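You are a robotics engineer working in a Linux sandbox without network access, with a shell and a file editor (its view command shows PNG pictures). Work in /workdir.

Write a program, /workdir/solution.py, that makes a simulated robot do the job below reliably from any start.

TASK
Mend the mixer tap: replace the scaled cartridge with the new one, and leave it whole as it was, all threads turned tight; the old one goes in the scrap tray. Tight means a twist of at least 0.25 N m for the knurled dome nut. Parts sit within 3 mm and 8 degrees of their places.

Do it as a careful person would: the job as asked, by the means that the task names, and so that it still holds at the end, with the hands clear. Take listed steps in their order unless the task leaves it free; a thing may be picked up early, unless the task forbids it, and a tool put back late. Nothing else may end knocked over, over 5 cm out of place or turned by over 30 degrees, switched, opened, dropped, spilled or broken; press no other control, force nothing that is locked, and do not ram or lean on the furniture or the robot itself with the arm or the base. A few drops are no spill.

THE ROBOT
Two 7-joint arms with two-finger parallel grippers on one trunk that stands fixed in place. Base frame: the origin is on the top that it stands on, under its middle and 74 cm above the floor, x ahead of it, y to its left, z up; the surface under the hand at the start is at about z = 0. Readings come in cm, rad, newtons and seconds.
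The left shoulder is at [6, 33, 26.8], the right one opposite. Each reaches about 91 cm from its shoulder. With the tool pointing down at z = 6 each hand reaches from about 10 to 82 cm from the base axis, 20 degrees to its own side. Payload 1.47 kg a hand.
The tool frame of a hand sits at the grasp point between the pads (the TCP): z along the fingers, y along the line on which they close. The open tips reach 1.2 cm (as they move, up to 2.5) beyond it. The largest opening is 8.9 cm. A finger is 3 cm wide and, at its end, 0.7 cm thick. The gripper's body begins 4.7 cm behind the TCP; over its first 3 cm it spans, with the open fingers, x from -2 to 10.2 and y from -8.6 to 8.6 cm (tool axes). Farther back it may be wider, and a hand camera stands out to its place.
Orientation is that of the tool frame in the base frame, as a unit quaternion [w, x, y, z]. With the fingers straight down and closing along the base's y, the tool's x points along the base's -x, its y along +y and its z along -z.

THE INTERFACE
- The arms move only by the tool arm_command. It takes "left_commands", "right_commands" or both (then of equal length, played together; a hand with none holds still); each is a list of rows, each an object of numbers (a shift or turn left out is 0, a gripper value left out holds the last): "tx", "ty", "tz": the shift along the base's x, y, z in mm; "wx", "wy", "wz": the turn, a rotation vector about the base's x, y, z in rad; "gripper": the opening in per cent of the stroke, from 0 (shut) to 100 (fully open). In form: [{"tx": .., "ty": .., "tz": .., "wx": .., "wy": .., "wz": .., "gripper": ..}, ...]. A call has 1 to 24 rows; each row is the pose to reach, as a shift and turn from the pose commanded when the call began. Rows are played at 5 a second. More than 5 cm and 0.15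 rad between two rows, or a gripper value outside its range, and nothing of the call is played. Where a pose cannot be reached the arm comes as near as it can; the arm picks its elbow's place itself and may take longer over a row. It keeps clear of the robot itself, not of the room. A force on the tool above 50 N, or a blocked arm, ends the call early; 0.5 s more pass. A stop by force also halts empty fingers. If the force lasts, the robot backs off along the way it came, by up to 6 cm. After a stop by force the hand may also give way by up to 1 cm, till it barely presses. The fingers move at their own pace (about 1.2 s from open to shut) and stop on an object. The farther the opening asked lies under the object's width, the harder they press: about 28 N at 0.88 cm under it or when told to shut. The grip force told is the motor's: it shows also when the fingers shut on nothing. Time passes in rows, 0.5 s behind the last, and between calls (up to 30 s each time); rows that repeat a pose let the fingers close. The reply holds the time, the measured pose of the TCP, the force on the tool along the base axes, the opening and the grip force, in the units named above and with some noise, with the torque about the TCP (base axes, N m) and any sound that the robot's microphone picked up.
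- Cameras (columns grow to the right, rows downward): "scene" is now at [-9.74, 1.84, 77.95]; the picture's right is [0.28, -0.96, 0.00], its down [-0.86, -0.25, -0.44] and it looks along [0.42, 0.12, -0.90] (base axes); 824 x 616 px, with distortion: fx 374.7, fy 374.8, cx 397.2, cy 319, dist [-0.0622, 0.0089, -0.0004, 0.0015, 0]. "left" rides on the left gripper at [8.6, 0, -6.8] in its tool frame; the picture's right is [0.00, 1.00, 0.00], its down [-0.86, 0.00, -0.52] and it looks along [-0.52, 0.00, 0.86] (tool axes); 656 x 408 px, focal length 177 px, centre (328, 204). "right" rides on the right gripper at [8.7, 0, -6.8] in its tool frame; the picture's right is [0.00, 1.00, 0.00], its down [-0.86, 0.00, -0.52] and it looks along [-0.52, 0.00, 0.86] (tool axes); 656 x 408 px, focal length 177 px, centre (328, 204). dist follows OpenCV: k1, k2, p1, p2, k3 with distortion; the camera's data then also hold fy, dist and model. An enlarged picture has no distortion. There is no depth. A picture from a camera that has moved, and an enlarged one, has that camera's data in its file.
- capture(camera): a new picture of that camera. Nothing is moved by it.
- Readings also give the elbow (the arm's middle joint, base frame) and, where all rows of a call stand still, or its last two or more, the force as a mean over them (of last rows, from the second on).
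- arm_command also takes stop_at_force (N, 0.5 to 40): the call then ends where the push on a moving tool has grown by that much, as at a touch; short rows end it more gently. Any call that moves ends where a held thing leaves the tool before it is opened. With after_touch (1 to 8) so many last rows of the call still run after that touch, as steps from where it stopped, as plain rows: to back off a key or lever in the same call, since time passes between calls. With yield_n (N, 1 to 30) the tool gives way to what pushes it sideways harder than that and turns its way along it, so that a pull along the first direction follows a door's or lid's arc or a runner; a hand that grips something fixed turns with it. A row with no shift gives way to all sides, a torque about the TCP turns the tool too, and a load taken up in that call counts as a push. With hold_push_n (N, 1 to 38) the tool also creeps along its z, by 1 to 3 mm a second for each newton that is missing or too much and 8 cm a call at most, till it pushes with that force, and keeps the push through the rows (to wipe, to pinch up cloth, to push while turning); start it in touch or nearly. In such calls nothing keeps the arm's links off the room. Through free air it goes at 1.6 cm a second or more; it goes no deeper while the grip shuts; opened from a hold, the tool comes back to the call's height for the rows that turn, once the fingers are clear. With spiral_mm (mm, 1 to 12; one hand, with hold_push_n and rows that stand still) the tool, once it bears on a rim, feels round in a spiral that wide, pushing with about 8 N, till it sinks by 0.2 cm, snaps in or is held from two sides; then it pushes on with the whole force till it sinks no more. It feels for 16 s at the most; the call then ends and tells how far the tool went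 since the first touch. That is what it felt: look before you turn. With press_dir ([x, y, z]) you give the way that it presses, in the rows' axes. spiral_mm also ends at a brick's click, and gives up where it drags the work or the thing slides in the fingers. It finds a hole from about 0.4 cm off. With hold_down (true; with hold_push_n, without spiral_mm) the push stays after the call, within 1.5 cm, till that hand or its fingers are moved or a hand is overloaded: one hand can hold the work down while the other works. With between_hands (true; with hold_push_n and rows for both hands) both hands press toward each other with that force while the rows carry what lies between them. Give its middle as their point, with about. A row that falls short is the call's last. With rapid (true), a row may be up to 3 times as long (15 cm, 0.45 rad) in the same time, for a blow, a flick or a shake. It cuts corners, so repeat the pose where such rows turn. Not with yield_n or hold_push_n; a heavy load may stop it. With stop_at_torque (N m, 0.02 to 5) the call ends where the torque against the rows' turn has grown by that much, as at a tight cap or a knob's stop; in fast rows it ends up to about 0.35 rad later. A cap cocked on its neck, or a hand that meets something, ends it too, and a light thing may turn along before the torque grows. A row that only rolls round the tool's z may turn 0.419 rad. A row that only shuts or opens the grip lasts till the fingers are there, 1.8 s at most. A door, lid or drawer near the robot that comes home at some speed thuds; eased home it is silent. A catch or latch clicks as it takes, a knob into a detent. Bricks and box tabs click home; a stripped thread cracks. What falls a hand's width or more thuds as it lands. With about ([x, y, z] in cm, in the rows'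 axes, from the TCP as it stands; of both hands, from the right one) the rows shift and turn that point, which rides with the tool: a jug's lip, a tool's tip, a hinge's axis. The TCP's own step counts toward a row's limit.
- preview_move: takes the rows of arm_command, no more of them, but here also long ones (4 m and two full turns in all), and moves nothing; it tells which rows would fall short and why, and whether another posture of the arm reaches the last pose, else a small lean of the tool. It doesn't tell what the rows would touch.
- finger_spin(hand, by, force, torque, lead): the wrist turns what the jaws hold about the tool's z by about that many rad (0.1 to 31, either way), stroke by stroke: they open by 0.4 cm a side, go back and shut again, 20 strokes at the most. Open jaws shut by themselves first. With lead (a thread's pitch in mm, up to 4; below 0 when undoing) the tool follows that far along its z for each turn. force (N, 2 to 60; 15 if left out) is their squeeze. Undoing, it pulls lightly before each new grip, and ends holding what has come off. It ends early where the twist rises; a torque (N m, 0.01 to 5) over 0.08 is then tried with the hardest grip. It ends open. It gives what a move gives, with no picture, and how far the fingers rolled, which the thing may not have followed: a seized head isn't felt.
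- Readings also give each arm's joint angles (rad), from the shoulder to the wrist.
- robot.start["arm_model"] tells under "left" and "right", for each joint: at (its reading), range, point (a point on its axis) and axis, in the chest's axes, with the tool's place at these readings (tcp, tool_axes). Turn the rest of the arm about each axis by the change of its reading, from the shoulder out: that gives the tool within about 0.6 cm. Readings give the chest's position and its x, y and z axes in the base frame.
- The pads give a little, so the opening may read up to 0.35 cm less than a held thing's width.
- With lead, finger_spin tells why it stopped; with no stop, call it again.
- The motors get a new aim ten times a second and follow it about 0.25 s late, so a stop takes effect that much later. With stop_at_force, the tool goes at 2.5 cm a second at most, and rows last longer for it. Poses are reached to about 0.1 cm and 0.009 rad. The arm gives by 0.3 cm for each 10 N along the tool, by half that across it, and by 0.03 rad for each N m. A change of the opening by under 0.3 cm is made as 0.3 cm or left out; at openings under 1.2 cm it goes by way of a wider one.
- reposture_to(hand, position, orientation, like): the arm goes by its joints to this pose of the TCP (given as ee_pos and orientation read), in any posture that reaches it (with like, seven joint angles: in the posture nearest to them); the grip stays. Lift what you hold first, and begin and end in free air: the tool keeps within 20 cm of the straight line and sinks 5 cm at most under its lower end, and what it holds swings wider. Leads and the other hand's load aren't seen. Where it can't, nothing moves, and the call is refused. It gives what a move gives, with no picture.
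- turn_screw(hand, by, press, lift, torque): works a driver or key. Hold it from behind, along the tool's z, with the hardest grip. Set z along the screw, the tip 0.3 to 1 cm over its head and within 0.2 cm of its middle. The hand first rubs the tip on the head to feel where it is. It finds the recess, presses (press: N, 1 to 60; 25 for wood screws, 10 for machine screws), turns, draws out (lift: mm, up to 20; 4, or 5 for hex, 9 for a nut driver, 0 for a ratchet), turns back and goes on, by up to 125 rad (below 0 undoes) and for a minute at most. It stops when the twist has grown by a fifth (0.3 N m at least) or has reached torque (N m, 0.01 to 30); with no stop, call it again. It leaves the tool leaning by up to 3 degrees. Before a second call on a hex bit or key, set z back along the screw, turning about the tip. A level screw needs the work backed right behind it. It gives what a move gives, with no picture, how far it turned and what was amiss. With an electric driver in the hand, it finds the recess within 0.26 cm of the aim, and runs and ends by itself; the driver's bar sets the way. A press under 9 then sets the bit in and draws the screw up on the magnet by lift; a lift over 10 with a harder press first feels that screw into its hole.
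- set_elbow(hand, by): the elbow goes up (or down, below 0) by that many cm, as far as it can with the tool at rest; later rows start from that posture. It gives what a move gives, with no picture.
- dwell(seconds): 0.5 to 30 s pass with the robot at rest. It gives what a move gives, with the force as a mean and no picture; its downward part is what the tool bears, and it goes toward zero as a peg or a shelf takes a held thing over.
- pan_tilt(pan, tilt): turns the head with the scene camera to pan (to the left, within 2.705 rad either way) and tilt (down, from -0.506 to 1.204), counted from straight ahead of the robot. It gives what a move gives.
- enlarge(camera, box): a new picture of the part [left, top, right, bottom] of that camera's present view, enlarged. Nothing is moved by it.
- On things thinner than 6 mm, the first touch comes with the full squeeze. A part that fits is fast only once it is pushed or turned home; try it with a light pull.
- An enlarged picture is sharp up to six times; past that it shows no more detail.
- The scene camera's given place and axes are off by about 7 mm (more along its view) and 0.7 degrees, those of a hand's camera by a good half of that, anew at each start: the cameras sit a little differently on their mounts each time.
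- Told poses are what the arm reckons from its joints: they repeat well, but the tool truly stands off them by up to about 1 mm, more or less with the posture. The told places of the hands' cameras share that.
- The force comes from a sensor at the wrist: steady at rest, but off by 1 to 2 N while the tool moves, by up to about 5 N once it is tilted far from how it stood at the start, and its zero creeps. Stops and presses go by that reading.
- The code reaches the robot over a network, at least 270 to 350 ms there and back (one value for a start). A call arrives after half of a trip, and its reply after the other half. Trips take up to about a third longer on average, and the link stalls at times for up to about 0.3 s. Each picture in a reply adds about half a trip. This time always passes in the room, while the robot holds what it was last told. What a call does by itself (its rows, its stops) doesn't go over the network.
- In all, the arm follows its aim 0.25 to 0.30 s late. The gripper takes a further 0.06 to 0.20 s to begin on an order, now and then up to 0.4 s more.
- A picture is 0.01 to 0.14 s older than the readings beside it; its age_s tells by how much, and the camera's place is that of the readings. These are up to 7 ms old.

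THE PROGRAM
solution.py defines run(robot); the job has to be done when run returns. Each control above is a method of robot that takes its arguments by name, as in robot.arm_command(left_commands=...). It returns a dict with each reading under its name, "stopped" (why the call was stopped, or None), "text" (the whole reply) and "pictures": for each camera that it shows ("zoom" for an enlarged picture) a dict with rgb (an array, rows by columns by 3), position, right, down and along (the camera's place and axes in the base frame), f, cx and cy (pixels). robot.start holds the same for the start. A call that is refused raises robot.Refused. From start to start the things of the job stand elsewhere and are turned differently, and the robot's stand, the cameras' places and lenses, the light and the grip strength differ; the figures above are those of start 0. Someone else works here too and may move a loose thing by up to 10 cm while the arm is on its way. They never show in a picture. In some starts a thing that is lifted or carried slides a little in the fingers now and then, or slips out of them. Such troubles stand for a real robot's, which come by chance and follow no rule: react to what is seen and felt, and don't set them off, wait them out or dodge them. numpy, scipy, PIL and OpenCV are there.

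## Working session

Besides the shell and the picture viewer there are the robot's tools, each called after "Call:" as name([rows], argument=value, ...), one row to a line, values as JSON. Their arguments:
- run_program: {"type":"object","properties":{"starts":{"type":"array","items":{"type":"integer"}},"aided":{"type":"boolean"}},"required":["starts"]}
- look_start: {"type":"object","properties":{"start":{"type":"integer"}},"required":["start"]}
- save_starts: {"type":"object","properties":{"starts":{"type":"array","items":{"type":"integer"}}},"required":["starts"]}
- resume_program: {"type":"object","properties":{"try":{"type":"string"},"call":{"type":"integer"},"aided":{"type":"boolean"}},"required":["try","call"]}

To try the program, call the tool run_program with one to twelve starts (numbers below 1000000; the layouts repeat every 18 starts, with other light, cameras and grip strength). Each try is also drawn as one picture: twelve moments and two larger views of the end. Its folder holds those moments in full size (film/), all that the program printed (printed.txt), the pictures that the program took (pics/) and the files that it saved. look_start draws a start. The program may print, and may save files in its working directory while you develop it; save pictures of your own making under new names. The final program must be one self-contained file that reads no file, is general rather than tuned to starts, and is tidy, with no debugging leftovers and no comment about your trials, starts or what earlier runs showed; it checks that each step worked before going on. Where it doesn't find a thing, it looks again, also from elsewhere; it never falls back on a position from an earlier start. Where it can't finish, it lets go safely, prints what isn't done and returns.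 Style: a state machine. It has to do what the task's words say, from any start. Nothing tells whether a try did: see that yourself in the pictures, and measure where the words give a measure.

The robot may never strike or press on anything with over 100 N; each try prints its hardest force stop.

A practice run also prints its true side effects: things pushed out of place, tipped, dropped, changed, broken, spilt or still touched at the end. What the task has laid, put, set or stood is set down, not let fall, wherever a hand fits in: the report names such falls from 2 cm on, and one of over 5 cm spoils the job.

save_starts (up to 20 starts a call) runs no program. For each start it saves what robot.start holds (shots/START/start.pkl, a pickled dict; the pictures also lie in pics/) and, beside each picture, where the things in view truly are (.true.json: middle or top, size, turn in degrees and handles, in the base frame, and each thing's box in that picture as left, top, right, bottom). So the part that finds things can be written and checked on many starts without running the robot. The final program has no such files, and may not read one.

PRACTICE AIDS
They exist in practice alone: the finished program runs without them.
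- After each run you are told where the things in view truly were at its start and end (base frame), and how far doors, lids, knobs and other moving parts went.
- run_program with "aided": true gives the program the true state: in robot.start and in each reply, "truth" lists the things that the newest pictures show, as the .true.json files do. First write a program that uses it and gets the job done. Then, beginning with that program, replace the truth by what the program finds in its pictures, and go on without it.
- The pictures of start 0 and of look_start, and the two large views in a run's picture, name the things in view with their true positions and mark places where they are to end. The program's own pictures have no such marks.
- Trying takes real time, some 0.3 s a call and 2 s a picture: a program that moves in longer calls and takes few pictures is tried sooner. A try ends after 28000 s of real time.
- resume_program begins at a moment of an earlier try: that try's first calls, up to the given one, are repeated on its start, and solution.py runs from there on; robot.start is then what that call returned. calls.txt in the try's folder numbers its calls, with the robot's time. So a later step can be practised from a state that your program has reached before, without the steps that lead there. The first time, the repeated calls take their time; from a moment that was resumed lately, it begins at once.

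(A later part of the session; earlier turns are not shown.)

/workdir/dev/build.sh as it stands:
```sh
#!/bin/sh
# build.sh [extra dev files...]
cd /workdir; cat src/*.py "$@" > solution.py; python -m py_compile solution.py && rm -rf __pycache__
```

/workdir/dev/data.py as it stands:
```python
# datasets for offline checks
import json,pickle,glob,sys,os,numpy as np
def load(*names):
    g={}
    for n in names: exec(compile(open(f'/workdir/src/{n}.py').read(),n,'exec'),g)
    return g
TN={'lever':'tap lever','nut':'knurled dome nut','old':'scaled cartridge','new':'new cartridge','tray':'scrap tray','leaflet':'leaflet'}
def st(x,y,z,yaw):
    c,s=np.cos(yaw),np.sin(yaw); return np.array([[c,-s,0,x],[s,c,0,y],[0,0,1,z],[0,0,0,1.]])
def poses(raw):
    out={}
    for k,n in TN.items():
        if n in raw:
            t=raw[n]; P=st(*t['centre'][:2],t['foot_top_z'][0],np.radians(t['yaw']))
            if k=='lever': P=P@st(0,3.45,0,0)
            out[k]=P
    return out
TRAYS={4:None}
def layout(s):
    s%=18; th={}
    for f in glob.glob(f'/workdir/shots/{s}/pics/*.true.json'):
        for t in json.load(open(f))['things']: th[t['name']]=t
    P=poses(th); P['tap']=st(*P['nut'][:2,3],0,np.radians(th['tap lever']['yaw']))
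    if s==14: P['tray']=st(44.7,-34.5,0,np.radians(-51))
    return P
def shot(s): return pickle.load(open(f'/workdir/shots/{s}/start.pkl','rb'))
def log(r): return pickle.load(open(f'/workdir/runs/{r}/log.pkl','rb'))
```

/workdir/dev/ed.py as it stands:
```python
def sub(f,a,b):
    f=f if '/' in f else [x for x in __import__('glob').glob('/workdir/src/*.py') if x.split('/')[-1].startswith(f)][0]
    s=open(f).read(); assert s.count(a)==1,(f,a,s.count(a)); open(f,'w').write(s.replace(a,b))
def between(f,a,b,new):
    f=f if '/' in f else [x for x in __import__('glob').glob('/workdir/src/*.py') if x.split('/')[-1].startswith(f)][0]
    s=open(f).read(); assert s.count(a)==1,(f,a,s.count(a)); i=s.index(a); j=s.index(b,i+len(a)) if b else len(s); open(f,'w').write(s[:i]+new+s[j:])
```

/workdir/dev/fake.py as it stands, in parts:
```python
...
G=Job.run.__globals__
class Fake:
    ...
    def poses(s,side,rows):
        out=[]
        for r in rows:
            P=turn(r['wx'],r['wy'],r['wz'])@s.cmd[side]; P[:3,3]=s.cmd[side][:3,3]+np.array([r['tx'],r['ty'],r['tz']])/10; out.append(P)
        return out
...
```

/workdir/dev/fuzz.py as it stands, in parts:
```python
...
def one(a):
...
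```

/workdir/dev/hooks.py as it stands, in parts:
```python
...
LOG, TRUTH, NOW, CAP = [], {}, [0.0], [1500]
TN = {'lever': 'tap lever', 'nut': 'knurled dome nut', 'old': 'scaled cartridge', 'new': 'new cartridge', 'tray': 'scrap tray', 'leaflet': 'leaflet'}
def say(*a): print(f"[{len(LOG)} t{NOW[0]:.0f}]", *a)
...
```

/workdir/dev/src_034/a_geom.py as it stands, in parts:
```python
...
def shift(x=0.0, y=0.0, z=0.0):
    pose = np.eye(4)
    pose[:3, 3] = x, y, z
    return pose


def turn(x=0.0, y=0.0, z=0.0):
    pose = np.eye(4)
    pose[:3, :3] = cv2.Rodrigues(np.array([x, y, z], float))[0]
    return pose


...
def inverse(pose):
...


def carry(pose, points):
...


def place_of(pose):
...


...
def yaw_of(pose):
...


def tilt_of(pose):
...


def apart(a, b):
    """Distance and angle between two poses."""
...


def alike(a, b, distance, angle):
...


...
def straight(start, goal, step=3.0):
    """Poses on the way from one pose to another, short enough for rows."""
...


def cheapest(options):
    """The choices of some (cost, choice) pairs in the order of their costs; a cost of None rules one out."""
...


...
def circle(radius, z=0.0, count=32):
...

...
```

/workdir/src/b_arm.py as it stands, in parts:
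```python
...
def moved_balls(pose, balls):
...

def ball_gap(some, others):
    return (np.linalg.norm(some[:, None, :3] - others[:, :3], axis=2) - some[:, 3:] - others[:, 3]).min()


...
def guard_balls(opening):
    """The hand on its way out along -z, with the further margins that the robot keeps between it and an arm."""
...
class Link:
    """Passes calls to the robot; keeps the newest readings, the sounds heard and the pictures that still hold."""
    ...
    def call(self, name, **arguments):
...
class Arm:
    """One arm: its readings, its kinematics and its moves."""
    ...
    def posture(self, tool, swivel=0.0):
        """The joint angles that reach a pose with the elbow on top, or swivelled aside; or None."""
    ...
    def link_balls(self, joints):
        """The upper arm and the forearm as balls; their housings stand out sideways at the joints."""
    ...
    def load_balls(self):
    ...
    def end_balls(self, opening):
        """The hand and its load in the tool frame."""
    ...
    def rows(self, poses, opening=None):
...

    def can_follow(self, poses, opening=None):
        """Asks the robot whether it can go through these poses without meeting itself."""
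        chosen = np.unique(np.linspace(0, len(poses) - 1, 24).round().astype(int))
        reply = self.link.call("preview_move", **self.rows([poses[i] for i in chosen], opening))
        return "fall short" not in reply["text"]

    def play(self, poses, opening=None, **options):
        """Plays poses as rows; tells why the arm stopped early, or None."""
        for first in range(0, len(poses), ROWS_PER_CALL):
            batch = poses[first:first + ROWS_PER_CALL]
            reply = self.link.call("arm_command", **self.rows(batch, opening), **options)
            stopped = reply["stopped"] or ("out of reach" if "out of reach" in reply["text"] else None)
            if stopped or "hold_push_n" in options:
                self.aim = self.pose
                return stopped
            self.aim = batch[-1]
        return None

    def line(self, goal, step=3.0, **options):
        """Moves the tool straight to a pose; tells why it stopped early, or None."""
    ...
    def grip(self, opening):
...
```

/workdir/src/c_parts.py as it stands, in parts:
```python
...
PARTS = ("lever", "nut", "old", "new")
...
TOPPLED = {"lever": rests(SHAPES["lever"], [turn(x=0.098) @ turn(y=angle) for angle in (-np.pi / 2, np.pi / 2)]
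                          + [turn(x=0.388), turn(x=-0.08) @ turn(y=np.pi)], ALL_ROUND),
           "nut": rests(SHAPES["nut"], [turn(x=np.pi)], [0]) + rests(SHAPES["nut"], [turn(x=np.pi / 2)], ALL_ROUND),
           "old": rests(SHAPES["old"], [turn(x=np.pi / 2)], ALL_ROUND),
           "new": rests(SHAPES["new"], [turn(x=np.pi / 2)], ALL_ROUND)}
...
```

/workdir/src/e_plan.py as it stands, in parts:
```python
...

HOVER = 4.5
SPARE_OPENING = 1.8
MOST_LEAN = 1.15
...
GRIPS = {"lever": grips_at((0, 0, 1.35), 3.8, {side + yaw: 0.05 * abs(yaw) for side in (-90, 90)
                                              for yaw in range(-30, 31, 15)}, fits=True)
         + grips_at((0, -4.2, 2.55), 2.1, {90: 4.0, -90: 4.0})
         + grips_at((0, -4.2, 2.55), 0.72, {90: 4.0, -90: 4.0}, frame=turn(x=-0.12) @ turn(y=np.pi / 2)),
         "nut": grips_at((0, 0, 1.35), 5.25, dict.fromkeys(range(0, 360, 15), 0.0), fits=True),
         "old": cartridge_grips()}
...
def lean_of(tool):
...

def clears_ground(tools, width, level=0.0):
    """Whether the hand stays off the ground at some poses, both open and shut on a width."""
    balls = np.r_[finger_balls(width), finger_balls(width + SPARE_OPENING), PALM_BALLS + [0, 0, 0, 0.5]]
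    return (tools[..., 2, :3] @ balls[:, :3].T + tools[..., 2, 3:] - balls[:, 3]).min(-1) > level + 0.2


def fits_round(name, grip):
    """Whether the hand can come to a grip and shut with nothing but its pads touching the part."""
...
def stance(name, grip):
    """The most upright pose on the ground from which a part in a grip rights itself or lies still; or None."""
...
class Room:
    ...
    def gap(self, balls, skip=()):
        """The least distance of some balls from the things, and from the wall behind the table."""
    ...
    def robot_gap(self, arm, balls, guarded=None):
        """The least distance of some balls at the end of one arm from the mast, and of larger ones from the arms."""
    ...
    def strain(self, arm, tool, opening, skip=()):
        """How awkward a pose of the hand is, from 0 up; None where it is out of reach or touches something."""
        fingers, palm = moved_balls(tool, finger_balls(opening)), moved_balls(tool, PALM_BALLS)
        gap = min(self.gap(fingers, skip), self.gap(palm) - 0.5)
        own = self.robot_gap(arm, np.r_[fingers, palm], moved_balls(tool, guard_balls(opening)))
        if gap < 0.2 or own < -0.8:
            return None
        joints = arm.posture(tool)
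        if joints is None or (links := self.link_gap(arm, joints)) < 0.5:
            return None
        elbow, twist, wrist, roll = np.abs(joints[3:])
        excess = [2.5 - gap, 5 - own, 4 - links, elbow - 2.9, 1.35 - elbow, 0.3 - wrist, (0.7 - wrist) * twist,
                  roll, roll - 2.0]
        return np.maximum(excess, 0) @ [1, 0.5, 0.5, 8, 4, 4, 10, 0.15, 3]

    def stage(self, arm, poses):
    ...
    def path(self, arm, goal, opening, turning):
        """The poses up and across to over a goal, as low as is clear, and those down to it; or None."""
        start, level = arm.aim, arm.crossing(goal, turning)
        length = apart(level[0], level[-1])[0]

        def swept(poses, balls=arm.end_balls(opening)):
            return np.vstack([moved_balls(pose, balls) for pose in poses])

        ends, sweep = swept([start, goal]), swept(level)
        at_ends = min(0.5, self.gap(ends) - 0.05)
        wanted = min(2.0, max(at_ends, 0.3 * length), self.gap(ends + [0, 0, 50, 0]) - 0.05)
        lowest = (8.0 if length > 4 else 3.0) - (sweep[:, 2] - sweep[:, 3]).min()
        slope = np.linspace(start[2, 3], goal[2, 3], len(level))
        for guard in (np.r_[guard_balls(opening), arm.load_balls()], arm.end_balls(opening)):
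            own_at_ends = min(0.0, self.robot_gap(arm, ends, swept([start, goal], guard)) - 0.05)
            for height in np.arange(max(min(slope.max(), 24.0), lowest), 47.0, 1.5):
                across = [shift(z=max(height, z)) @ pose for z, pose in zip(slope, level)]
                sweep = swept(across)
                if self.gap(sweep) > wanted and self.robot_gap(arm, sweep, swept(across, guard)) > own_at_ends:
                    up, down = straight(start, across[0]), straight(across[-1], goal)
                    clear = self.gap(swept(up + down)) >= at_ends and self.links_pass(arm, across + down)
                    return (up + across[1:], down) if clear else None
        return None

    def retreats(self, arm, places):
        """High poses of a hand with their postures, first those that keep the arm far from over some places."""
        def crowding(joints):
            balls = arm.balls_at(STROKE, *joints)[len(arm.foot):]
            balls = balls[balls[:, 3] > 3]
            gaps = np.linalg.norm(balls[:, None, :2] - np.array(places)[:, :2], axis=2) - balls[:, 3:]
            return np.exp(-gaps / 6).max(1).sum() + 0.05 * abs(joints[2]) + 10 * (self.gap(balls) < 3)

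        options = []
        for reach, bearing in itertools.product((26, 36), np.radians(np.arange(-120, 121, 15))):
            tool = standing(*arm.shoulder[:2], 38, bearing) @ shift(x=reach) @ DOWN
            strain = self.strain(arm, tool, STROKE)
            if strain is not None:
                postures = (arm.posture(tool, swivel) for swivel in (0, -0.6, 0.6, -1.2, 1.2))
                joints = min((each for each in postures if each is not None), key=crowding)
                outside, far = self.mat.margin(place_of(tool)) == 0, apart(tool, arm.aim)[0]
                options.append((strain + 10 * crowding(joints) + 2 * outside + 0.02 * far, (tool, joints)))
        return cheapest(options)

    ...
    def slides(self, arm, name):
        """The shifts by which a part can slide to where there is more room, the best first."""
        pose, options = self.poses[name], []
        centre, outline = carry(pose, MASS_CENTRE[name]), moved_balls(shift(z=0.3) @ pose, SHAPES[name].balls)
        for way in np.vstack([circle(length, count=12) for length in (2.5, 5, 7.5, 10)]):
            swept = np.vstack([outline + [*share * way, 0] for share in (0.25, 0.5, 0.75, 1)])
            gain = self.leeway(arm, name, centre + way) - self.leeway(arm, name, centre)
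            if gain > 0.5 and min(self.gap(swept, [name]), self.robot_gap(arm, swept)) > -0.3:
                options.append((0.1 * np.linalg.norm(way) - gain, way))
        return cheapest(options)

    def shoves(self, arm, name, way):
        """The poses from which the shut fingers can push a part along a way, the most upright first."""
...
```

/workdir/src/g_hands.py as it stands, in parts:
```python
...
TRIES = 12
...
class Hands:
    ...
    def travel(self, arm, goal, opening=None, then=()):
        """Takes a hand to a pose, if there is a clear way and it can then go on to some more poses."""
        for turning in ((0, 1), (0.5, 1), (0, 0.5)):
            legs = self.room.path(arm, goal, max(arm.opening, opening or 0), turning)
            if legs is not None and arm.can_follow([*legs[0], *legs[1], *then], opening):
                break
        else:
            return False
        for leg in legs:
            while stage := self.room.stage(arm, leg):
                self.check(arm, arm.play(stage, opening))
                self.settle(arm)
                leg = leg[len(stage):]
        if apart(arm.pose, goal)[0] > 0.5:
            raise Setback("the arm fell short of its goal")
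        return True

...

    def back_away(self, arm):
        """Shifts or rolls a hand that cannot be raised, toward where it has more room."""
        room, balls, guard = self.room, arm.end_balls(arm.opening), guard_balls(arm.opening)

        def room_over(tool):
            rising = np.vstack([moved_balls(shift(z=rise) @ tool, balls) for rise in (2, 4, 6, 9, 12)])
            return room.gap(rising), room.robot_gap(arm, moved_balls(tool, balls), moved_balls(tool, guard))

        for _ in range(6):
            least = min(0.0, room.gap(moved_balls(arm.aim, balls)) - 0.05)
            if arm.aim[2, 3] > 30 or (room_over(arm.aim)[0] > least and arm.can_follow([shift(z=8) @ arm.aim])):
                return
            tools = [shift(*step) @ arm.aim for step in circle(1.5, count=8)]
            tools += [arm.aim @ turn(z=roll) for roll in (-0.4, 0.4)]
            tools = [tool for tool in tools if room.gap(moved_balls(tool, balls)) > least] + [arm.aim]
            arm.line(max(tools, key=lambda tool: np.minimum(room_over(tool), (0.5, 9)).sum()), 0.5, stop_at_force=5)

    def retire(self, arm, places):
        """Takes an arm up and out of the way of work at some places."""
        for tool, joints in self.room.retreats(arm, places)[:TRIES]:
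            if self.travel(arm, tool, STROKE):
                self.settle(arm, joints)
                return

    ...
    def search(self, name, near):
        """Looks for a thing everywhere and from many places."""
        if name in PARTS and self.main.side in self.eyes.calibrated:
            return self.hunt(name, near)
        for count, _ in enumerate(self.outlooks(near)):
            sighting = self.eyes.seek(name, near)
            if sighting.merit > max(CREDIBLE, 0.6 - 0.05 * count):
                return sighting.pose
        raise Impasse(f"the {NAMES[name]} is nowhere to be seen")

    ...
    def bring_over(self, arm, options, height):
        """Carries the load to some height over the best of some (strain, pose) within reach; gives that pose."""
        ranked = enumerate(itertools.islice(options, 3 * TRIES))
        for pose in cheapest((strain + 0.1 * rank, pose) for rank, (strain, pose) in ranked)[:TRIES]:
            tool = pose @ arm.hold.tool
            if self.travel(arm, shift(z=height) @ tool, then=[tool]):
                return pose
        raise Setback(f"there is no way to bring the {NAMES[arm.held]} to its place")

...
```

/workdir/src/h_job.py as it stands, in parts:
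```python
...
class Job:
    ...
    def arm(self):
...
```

```bash
cd /workdir; cat > dev/x24.py <<'E'

def main(robot):
    link = Link(robot); arm = Arm(link, 'right')
    def show(tag):
        r = link.call('capture', camera='right'); t = TRUTH.get(TN['nut'])
        if t is None: link.call('capture', camera='scene'); t = TRUTH.get(TN['nut'])
        say(tag, place_of(arm.pose), 'F', arm.force, 'w', arm.opening, t and (t['centre'], t.get('tilt'), t['foot_top_z']))
        return t
    centre = np.array([56.0, -25.0, 2.62]); axis = arm.aim[:3, 1]
    for more in (6, 3, 0):
        arm.line(shift(z=0.6) @ arm.aim)
        base = arm.aim if more == 6 else base
        arm.line(shift(*centre) @ turn(*axis * np.radians(-more)) @ shift(*-centre) @ base)
        arm.line(shift(z=-1.5) @ arm.aim, 0.15, stop_at_force=3); show(f'down {more}')
        arm.grip(arm.opening + 0.35); t = show('ajar')
        link.call('dwell', seconds=1.5); t = show('waited')
        if t['tilt'] > 120: break
        arm.grip(arm.opening + 1.4); t = show('open')
        if t['tilt'] > 120: break
        arm.grip(0); show('shut')
E
dev/build.sh dev/hooks.py dev/x24.py; cd dev; cat > z3.py <<'E'
from vis import *
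P=shift(30,0)@TOPPLED['nut'][0]
res={}
for g in GRIPS['nut']:
    t=P@g.tool
    if lean_of(t)<1.3 and abs(t[2,1])<.3 and abs(yaw_of(t))<.1:
        s=stance('nut',g)
        print(round(np.degrees(lean_of(t))),g.cost,place_of(t),clears_ground(t,g.width),fits_round('nut',g),s is not None and (round(np.degrees(tilt_of(s))),round(np.degrees(lean_of(s@g.tool)))))
E
python z3.py
```

```text
0 0.0 [30.   -0.    2.42] False True False
0 0.7 [30.   -0.    2.87] True True False
0 1.5 [29.2  -0.    2.87] True True False
0 1.5 [30.8   0.    2.87] True True False
8 0.0 [29.84 -0.    2.41] False True False
8 0.7 [29.78 -0.    2.85] True True (180, 8)
8 1.5 [28.99 -0.    2.75] True True (180, 8)
8 1.5 [30.58  0.    2.96] True True (180, 8)
15 0.0 [29.69 -0.    2.38] False True False
15 0.7 [29.57 -0.    2.81] True True (180, 15)
15 1.5 [28.8 -0.   2.6] False True False
15 1.5 [30.34  0.    3.02] True True (180, 15)
23 0.0 [29.54 -0.    2.33] False True False
23 0.7 [29.37 -0.    2.74] False True False
23 1.5 [28.63 -0.    2.43] False True False
23 1.5 [30.1   0.    3.05] True True (180, 23)
30 0.0 [29.4  -0.    2.26] False True False
30 0.7 [29.17 -0.    2.65] False True False
30 1.5 [28.48 -0.    2.25] False True False
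30 1.5 [29.86 -0.    3.05] True True (180, 30)
38 0.0 [29.27 -0.    2.17] False True False
38 0.7 [28.99 -0.    2.52] False True False
38 1.5 [28.36 -0.    2.04] False True False
38 1.5 [29.63 -0.    3.01] True True (180, 38)
45 0.0 [29.15 -0.    2.06] False True False
45 0.7 [28.83 -0.    2.38] False True False
45 1.5 [28.26 -0.    1.82] False True (90, 45)
45 1.5 [29.39 -0.    2.95] True True (180, 45)
52 0.0 [29.04 -0.    1.94] False True (90, 38)
52 0.7 [28.69 -0.    2.22] False True (90, 38)
52 1.5 [28.2  -0.    1.58] False True (90, 38)
52 1.5 [29.17 -0.    2.85] True True (90, 38)
60 0.0 [28.95 -0.    1.81] False True (90, 30)
60 0.7 [28.56 -0.    2.04] False True (90, 30)
60 1.5 [28.16 -0.    1.35] False True (90, 30)
60 1.5 [28.96 -0.    2.73] True True (90, 30)
68 0.0 [28.88 -0.    1.67] False True (90, 23)
68 0.7 [28.47 -0.    1.84] False True (90, 23)
68 1.5 [28.16 -0.    1.11] False True (90, 23)
68 1.5 [28.78 -0.    2.58] False True (90, 23)
68 0.0 [31.12  0.    1.67] False True (48, 64)
68 0.7 [31.53  0.    1.84] False True (48, 64)
68 1.5 [31.22  0.    2.58] False True (51, 62)
68 1.5 [31.84  0.    1.11] False True (48, 64)
60 0.0 [31.05  0.    1.81] False True (57, 63)
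60 0.7 [31.44  0.    2.04] False True (57, 63)
60 1.5 [31.04  0.    2.73] False True (57, 63)
60 1.5 [31.84  0.    1.35] False True (57, 63)
52 0.0 [30.96  0.    1.94] False True (90, 38)
52 0.7 [31.31  0.    2.22] False True (90, 38)
52 1.5 [30.83  0.    2.85] False True (90, 38)
52 1.5 [31.8   0.    1.58] False True (90, 38)
45 0.0 [30.85  0.    2.06] False True (90, 45)
45 0.7 [31.17  0.    2.38] False True (90, 45)
45 1.5 [30.61  0.    2.95] False True (90, 45)
45 1.5 [31.74  0.    1.82] False True (90, 45)
38 0.0 [30.73  0.    2.17] False True (90, 52)
38 0.7 [31.01  0.    2.52] False True (90, 52)
38 1.5 [30.37  0.    3.01] True True (90, 52)
38 1.5 [31.64  0.    2.04] False True (90, 52)
30 0.0 [30.6   0.    2.26] False True (90, 60)
30 0.7 [30.83  0.    2.65] False True (90, 60)
30 1.5 [30.14  0.    3.05] True True (90, 60)
30 1.5 [31.52  0.    2.25] False True (90, 60)
23 0.0 [30.46  0.    2.33] False True False
23 0.7 [30.63  0.    2.74] False True False
23 1.5 [29.9  -0.    3.05] True True (180, 23)
23 1.5 [31.37  0.    2.43] False True False
15 0.0 [30.31  0.    2.38] False True False
15 0.7 [30.43  0.    2.81] True True (180, 15)
15 1.5 [29.66 -0.    3.02] True True (180, 15)
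15 1.5 [31.2  0.   2.6] False True False
8 0.0 [30.16  0.    2.41] False True False
8 0.7 [30.22  0.    2.85] True True (180, 8)
8 1.5 [29.42 -0.    2.96] True True (180, 8)
8 1.5 [31.01  0.    2.75] True True (180, 8)
```

Call:
resume_program(try="034_start13", call=197, aided=true)

```text
start 13: the program ran to its end; ended at 343 s after 8 calls; force stops 0; side effects: none; picture: runs/037_start13/film.png
truly, at the start (base frame, cm): new cartridge middle [20.2, -29.8, 3.3], turned -167.0 degrees; knurled dome nut middle [19.8, -8.5, 10.9], turned 45.0 degrees; tap lever middle [22.2, -10.9, 14.1], turned 45.0 degrees; scrap top [36.3, -39.7, 0.4], turned -79.0 degrees; leaflet middle [36.8, 6.1, 13.3], turned -25.0 degrees; scrap tray middle [36.3, -39.7, 1.5], turned -79.0 degrees
truly, at the end (base frame, cm): new cartridge middle [20.2, -29.8, 3.3], turned -167.0 degrees; knurled dome nut middle [56.2, -21.8, 1.3], turned -124.0 degrees; tap lever middle [42.0, -21.0, 1.7], turned -72.0 degrees; scaled cartridge middle [19.8, -8.5, 11.0], turned 45.0 degrees; scrap tray middle [36.3, -39.7, 1.5], turned -79.0 degrees; leaflet middle [36.8, 6.1, 13.3], turned -25.0 degrees
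[4 t338]     arm_command right stopped: stopped in row 6 (right hand): the force on the tool changed by as much as was asked; the commanded pose now lies on the row's line, as far along as the tool got [] p [56.3, -26.74, 2.99] F [0.6, -0.1, 0.7] w 5.25
[5 t338] down 6 [ 56.3  -26.74   2.99] F [ 0.6 -0.1  0.7] w 5.25 ([56.0, -25.0, 2.7], 96, [-0.8, 6.2])
[7 t339] ajar [ 56.3  -26.74   2.98] F [0.7 0.2 0.5] w 5.55 ([56.2, -21.8, 1.3], 180, [0.0, 2.6])
[9 t342] waited [ 56.3  -26.74   2.98] F [1.  0.2 0.4] w 5.55 ([56.2, -21.8, 1.3], 180, [0.0, 2.6])
[9 t342] END cpu 1
.                                                                                                                                                                                                                                                                                                                                                                                                                                                                                                                                                                                                                                                                                                                                                                                                                                                                                                                                                                                                                                                                                                                                                                                                                                                                                                                                                                                                                                                                                                                                                            .
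```

```bash
cd /workdir; cat > dev/x24.py <<'E'

def main(robot):
    link = Link(robot); arm = Arm(link, 'right')
    def show(tag):
        r = link.call('capture', camera='right'); t = TRUTH.get(TN['nut'])
        if t is None: link.call('capture', camera='scene'); t = TRUTH.get(TN['nut'])
        say(tag, place_of(arm.pose), 'F', arm.force, 'w', arm.opening, t and (t['centre'], t.get('tilt'), t['foot_top_z']))
        return t
    centre = np.array([56.0, -25.0, 2.62]); axis = arm.aim[:3, 1]
    arm.line(shift(z=0.6) @ arm.aim); base = arm.aim
    for more, sink in VARIANTS:
        arm.line(shift(*centre) @ turn(*axis * np.radians(-more)) @ shift(*-centre) @ base)
        arm.line(shift(z=-1.5) @ arm.aim, 0.15, stop_at_force=3); arm.play([shift(z=-sink) @ arm.aim] * 3); show(f'down {more} {sink}')
        arm.grip(arm.opening + 1.8); t = show('ajar')
        link.call('dwell', seconds=1.5); t = show('waited')
        if t['tilt'] > 120: break
        arm.grip(0); show('shut'); arm.line(shift(z=0.6) @ arm.aim); base = shift(*centre) @ turn(*axis * np.radians(more)) @ shift(*-centre) @ arm.aim
VARIANTS = [(-3, 0), (-3, 0), (0, 0.1), (0, 0)]
E
dev/build.sh dev/hooks.py dev/x24.py
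```

```text
(no output)
```

Call:
resume_program(try="034_start13", call=197, aided=true)

```text
start 13: the program ran to its end; ended at 344 s after 9 calls; force stops 0; side effects: none; picture: runs/038_start13/film.png
truly, at the start (base frame, cm): new cartridge middle [20.2, -29.8, 3.3], turned -167.0 degrees; knurled dome nut middle [19.8, -8.5, 10.9], turned 45.0 degrees; tap lever middle [22.2, -10.9, 14.1], turned 45.0 degrees; scrap top [36.3, -39.7, 0.4], turned -79.0 degrees; leaflet middle [36.8, 6.1, 13.3], turned -25.0 degrees; scrap tray middle [36.3, -39.7, 1.5], turned -79.0 degrees
truly, at the end (base frame, cm): new cartridge middle [20.2, -29.8, 3.3], turned -167.0 degrees; knurled dome nut middle [54.9, -20.1, 1.3], turned -119.0 degrees; tap lever middle [42.0, -21.0, 1.7], turned -72.0 degrees; scaled cartridge middle [19.8, -8.5, 11.0], turned 45.0 degrees; scrap tray middle [36.3, -39.7, 1.5], turned -79.0 degrees; leaflet middle [36.8, 6.1, 13.3], turned -25.0 degrees
[4 t338]     arm_command right stopped: stopped in row 6 (right hand): the force on the tool changed by as much as was asked; the commanded pose now lies on the row's line, as far along as the tool got [] p [56.28, -26.86, 2.69] F [0.9, 0.4, -0.1] w 5.25
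[6 t339] down -3 0 [ 56.28 -26.87   2.69] F [ 0.8  0.1 -0.1] w 5.25 ([56.0, -25.1, 2.6], 88, [-0.8, 6.1])
[8 t341] ajar [ 56.28 -26.87   2.67] F [0.9 0.1 0.4] w 7.08 ([54.9, -20.1, 1.3], 180, [0.0, 2.6])
[10 t344] waited [ 56.28 -26.87   2.68] F [0.9 0.1 0.5] w 7.08 ([54.9, -20.1, 1.3], 180, [0.0, 2.6])
[10 t344] END cpu 1
.                                                                                                                                                                                                                                                                                                                                                                                                                                                                                                                                                                                                                                                                                                                                                                                                                                                                                                                                                                                                                                                                                                                                                                                                                                                                                                                                                                                                                                                                                                                                                            .
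```

```bash
cd /workdir; sed -i 's/^VARIANTS = .*/VARIANTS = [(0, 0.2), (0, 0.2), (0, 0.1), (0, 0)]/' dev/x24.py; sed -i 's/arm.grip(arm.opening + 1.8); t = show(.ajar.)/arm.grip(arm.opening + 0.3); show("ajar"); arm.grip(arm.opening + 1.5); show("open")/' dev/x24.py; dev/build.sh dev/hooks.py dev/x24.py
```

```text
(no output)
```

Call:
resume_program(try="034_start13", call=197, aided=true)

```text
start 13: the program ran to its end; ended at 347 s after 11 calls; force stops 0; side effects: none; picture: runs/039_start13/film.png
truly, at the start (base frame, cm): new cartridge middle [20.2, -29.8, 3.3], turned -167.0 degrees; knurled dome nut middle [19.8, -8.5, 10.9], turned 45.0 degrees; tap lever middle [22.2, -10.9, 14.1], turned 45.0 degrees; scrap top [36.3, -39.7, 0.4], turned -79.0 degrees; leaflet middle [36.8, 6.1, 13.3], turned -25.0 degrees; scrap tray middle [36.3, -39.7, 1.5], turned -79.0 degrees
truly, at the end (base frame, cm): new cartridge middle [20.2, -29.8, 3.3], turned -167.0 degrees; knurled dome nut middle [56.0, -20.9, 1.3], turned -119.0 degrees; tap lever middle [42.0, -21.0, 1.7], turned -72.0 degrees; scaled cartridge middle [19.8, -8.5, 11.0], turned 45.0 degrees; scrap tray middle [36.3, -39.7, 1.5], turned -79.0 degrees; leaflet middle [36.8, 6.1, 13.3], turned -25.0 degrees
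[4 t338]     arm_command right stopped: stopped in row 6 (right hand): the force on the tool changed by as much as was asked; the commanded pose now lies on the row's line, as far along as the tool got [] p [56.31, -26.8, 2.76] F [0.7, 0.3, 0.6] w 5.25
[6 t339] down 0 0.2 [ 56.31 -26.81   2.76] F [0.5 1.  4.6] w 5.25 ([56.0, -25.0, 2.6], 90, [-0.8, 6.0])
[8 t341] ajar [ 56.31 -26.82   2.75] F [0.9 0.1 0.3] w 5.55 ([56.0, -20.9, 1.3], 180, [0.0, 2.6])
[10 t343] open [ 56.31 -26.82   2.75] F [1.  0.2 0.2] w 7.08 ([56.0, -20.9, 1.3], 180, [0.0, 2.6])
[12 t346] waited [ 56.31 -26.81   2.75] F [1.1 0.2 0.3] w 7.08 ([56.0, -20.9, 1.3], 180, [0.0, 2.6])
[12 t346] END cpu 1
.                                                                                                                                                                                                                                                                                                                                                                                                                                                                                                                                                                                                                                                                                                                                                                                                                                                                                                                                                                                                                                                                                                                                                                                                                                                                                                                                                                                                                                                                                                                                                            .
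```

```bash
cd /workdir/dev; python - <<'E'
from ed import *
between('b_arm','    def can_follow(self','    def play(self','''    def can_follow(self, poses, opening=None, then=()):
        """Asks the robot whether it can go along these poses, and on to a few more, without meeting itself."""
        chosen = np.unique(np.linspace(0, len(poses) - 1, 24 - len(then)).round().astype(int))
        reply = self.link.call("preview_move", **self.rows([*(poses[i] for i in chosen), *then], opening))
        return "fall short" not in reply["text"]

''')
sub('g_hands','arm.can_follow([*legs[0], *legs[1], *then], opening)','arm.can_follow(legs[0] + legs[1], opening, then)')
between('g_hands','    def back_away(self','    def retire(self','''    def back_away(self, arm):
        """Shifts or rolls a low hand that cannot be raised to where it can."""
        exits = self.room.exits(arm) if arm.aim[2, 3] < CRUISE else []
        for tool in exits[:2 * TRIES]:
            if arm.can_follow([tool, raised(tool)]):
                if not alike(tool, arm.aim, 0.01, 0.01):
                    arm.line(tool, 1.0, stop_at_force=5)
                return

''')
sub('g_hands','''            if self.travel(arm, shift(z=height) @ tool, then=[tool]):
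''','''            back = tool @ shift(z=-HOVER)
            if self.travel(arm, shift(z=height) @ tool, then=[tool, back, raised(back)]):
''')
sub('g_hands','''        if name in PARTS and self.main.side in self.eyes.calibrated:
            return self.hunt''','''        self.back_away(self.main)
        if name in PARTS and self.main.side in self.eyes.calibrated:
            return self.hunt''')
sub('e_plan','''HOVER = 4.5
''','''HOVER, CRUISE = 4.5, 24.0
''')
sub('e_plan','''def clears_ground(''','''def raised(tool):
    return shift(z=max(0.0, CRUISE - tool[2, 3])) @ tool


def clears_ground(''')
sub('e_plan','min(slope.max(), 24.0)','min(slope.max(), CRUISE)')
sub('e_plan','''    def retreats(self''','''    def exits(self, arm):
        """The poses near a hand to which it can go, and from which it can rise; the nearest and roomiest first."""
        start, balls, guard = arm.aim, arm.end_balls(arm.opening), guard_balls(arm.opening)
        least, options = min(0.0, self.gap(moved_balls(start, balls)) - 0.05), []
        steps = np.vstack([np.zeros(3)] + [circle(radius, z, 8) for radius in (2, 4, 8) for z in (0, 6)])
        for step, roll in itertools.product(steps, (0, -0.5, 0.5)):
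            tool = shift(*step) @ start @ turn(z=roll)
            rising = straight(tool, raised(tool), 2.0)
            if self.gap(swept(straight(start, tool, 1.0) + rising, balls)) > least:
                own = self.robot_gap(arm, swept(rising, balls), swept(rising, guard))
                way = np.linalg.norm(step) + 6 * abs(roll)
                options.append((way and way + 2 * max(0, 4 - own) + 8 * (arm.posture(rising[-1]) is None), tool))
        return cheapest(options)

    def retreats(self''')
between('e_plan','''        length = apart(level[0], level[-1])[0]
''','''        at_ends = min''','''        length, balls = apart(level[0], level[-1])[0], arm.end_balls(opening)
        ends, sweep = swept([start, goal], balls), swept(level, balls)
''')
sub('e_plan','for guard in (np.r_[guard_balls(opening), arm.load_balls()], arm.end_balls(opening)):','for guard in (np.r_[guard_balls(opening), arm.load_balls()], balls):')
sub('e_plan','sweep = swept(across)\n','sweep = swept(across, balls)\n')
sub('e_plan','self.gap(swept(up + down))','self.gap(swept(up + down, balls))')
sub('b_arm','''def ball_gap(''','''def swept(poses, balls):
    return np.vstack([moved_balls(pose, balls) for pose in poses])


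def ball_gap(''')
sub('e_plan','''            swept = np.vstack([outline + [*share * way, 0] for share in (0.25, 0.5, 0.75, 1)])
''','''            sweep = swept([shift(*share * way) for share in (0.25, 0.5, 0.75, 1)], outline)
''')
sub('e_plan','min(self.gap(swept, [name]), self.robot_gap(arm, swept))','min(self.gap(sweep, [name]), self.robot_gap(arm, sweep))')
sub('e_plan','''        excess = [2.5 - gap, 5 - own, 4 - links, elbow - 2.9, 1.35 - elbow, 0.3 - wrist, (0.7 - wrist) * twist,
                  roll, roll - 2.0]
        return np.maximum(excess, 0) @ [1, 0.5, 0.5, 8, 4, 4, 10, 0.15, 3]
''','''        squeeze = lean_of(tool) * (3 - self.robot_gap(arm, arm.link_balls(joints)[-5:]))
        excess = [2.5 - gap, 5 - own, 4 - links, squeeze, elbow - 2.9, 1.35 - elbow, 0.3 - wrist, (0.7 - wrist) * twist,
                  roll, roll - 2.0]
        return np.maximum(excess, 0) @ [1, 0.5, 0.5, 1, 8, 4, 4, 10, 0.15, 3]
''')
E
grep -n "swept\|back_away" ../src/*.py; cat > z4.py <<'E'
import sys
from fuzz import *
H=G['Hands']
def shv(self,arm,name):
    room=self.room; P=room.poses[name]; T=inverse(room.poses['tap'])
    print(arm.side,name,'in tap frame',place_of(T@P),(T@P)[:3,2],'arm at',carry(T,arm.shoulder))
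    ways=room.slides(arm,name)
    for w in ways[:14]:
        L=list(room.shoves(arm,name,w)); print('  way',T[:3,:3]@w,len(L),[round(np.degrees(lean_of(s))) for s in L[:5]],[self.room.path(arm,s@shift(z=-HOVER),0,(0,1)) is not None for s in L[:3]])
    print(len(ways))
    if arm is not self.main: sys.exit()
    return False
H.shove=shv
one(('topple',int(sys.argv[1]),False))
E
(timeout 550 python z4.py 1 > f1.txt 2>&1 & timeout 550 python z4.py 28 > f2.txt 2>&1; wait; timeout 300 python z4.py 46 > f3.txt 2>&1); cat f1.txt f2.txt f3.txt
```

```text
../src/b_arm.py:37:def swept(poses, balls):
../src/e_plan.py:225:        ends, sweep = swept([start, goal], balls), swept(level, balls)
../src/e_plan.py:231:            own_at_ends = min(0.0, self.robot_gap(arm, ends, swept([start, goal], guard)) - 0.05)
../src/e_plan.py:234:                sweep = swept(across, balls)
../src/e_plan.py:235:                if self.gap(sweep) > wanted and self.robot_gap(arm, sweep, swept(across, guard)) > own_at_ends:
../src/e_plan.py:237:                    clear = self.gap(swept(up + down, balls)) >= at_ends and self.links_pass(arm, across + down)
../src/e_plan.py:249:            if self.gap(swept(straight(start, tool, 1.0) + rising, balls)) > least:
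../src/e_plan.py:250:                own = self.robot_gap(arm, swept(rising, balls), swept(rising, guard))
../src/e_plan.py:344:            sweep = swept([shift(*share * way) for share in (0.25, 0.5, 0.75, 1)], outline)
../src/g_hands.py:67:    def back_away(self, arm):
../src/g_hands.py:163:        self.back_away(self.main)
../src/h_job.py:59:            self.hands.back_away(arm)
left old in tap frame [ 0.72 -6.49  1.73] [ 0.32 -0.95  0.  ] arm at [-27.08 -12.37  26.8 ]
  way [ 9.66 -2.59  0.  ] 0 [] []
  way [ 4.83 -1.29  0.  ] 0 [] []
  way [ 7.24 -1.94  0.  ] 0 [] []
  way [ 7.07 -7.07  0.  ] 0 [] []
  way [-9.66 -2.59  0.  ] 0 [] []
  way [-1.94 -7.24  0.  ] 0 [] []
  way [ 1.94 -7.24  0.  ] 0 [] []
  way [ 3.54 -3.54  0.  ] 0 [] []
  way [-7.24 -1.94  0.  ] 0 [] []
  way [-2.59 -9.66  0.  ] 0 [] []
  way [ 2.41 -0.65  0.  ] 0 [] []
  way [ 2.59 -9.66  0.  ] 0 [] []
  way [-5.3 -5.3  0. ] 0 [] []
  way [-7.07 -7.07  0.  ] 0 [] []
14
right old in tap frame [ 0.72 -6.49  1.73] [ 0.32 -0.95  0.  ] arm at [ 19.59 -59.04  26.8 ]
  way [ 9.66 -2.59  0.  ] 0 [] []
  way [ 4.83 -1.29  0.  ] 0 [] []
  way [ 7.24 -1.94  0.  ] 0 [] []
  way [ 7.07 -7.07  0.  ] 0 [] []
  way [-9.66 -2.59  0.  ] 0 [] []
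  way [-1.94 -7.24  0.  ] 0 [] []
  way [ 1.94 -7.24  0.  ] 0 [] []
  way [ 3.54 -3.54  0.  ] 0 [] []
  way [-7.24 -1.94  0.  ] 0 [] []
  way [-2.59 -9.66  0.  ] 0 [] []
  way [ 2.41 -0.65  0.  ] 0 [] []
  way [ 2.59 -9.66  0.  ] 0 [] []
  way [-5.3 -5.3  0. ] 0 [] []
  way [-7.07 -7.07  0.  ] 0 [] []
14
right new in tap frame [ 2.47 -9.06  2.73] [-0.24  0.97  0.  ] arm at [-12.  -43.   26.8]
  way [ 4.33 -2.5   0.  ] 0 [] []
  way [10.  0.  0.] 0 [] []
  way [ 8.66 -5.    0.  ] 0 [] []
  way [ 6.5  -3.75  0.  ] 0 [] []
  way [7.5 0.  0. ] 0 [] []
  way [ 2.5  -4.33  0.  ] 0 [] []
  way [-5.   -8.66  0.  ] 0 [] []
  way [ 2.17 -1.25  0.  ] 0 [] []
  way [2.5 0.  0. ] 0 [] []
  way [8.66 5.   0.  ] 0 [] []
  way [2.17 1.25 0.  ] 0 [] []
  way [6.5  3.75 0.  ] 0 [] []
  way [ 3.75 -6.5   0.  ] 0 [] []
  way [5. 0. 0.] 0 [] []
17
left new in tap frame [ 2.47 -9.06  2.73] [-0.24  0.97  0.  ] arm at [-12.   23.   26.8]
  way [ 4.33 -2.5   0.  ] 0 [] []
  way [10.  0.  0.] 0 [] []
  way [ 8.66 -5.    0.  ] 0 [] []
  way [ 6.5  -3.75  0.  ] 0 [] []
  way [7.5 0.  0. ] 0 [] []
  way [ 2.5  -4.33  0.  ] 0 [] []
  way [-5.   -8.66  0.  ] 0 [] []
  way [ 2.17 -1.25  0.  ] 0 [] []
  way [2.5 0.  0. ] 0 [] []
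  way [8.66 5.   0.  ] 0 [] []
  way [2.17 1.25 0.  ] 0 [] []
  way [6.5  3.75 0.  ] 0 [] []
  way [ 3.75 -6.5   0.  ] 0 [] []
  way [5. 0. 0.] 0 [] []
17
right new in tap frame [ -4.43 -10.94   1.73] [-0.14  0.99  0.  ] arm at [-12.  -43.   26.8]
  way [10.  0.  0.] 0 [] []
  way [ 3.75 -6.5   0.  ] 0 [] []
  way [ 5.   -8.66  0.  ] 0 [] []
  way [ -0. -10.   0.] 0 [] []
  way [ 8.66 -5.    0.  ] 0 [] []
5
left new in tap frame [ -4.43 -10.94   1.73] [-0.14  0.99  0.  ] arm at [-12.   23.   26.8]
  way [10.  0.  0.] 0 [] []
  way [ 3.75 -6.5   0.  ] 0 [] []
  way [ 5.   -8.66  0.  ] 0 [] []
  way [ -0. -10.   0.] 0 [] []
  way [ 8.66 -5.    0.  ] 0 [] []
5
```

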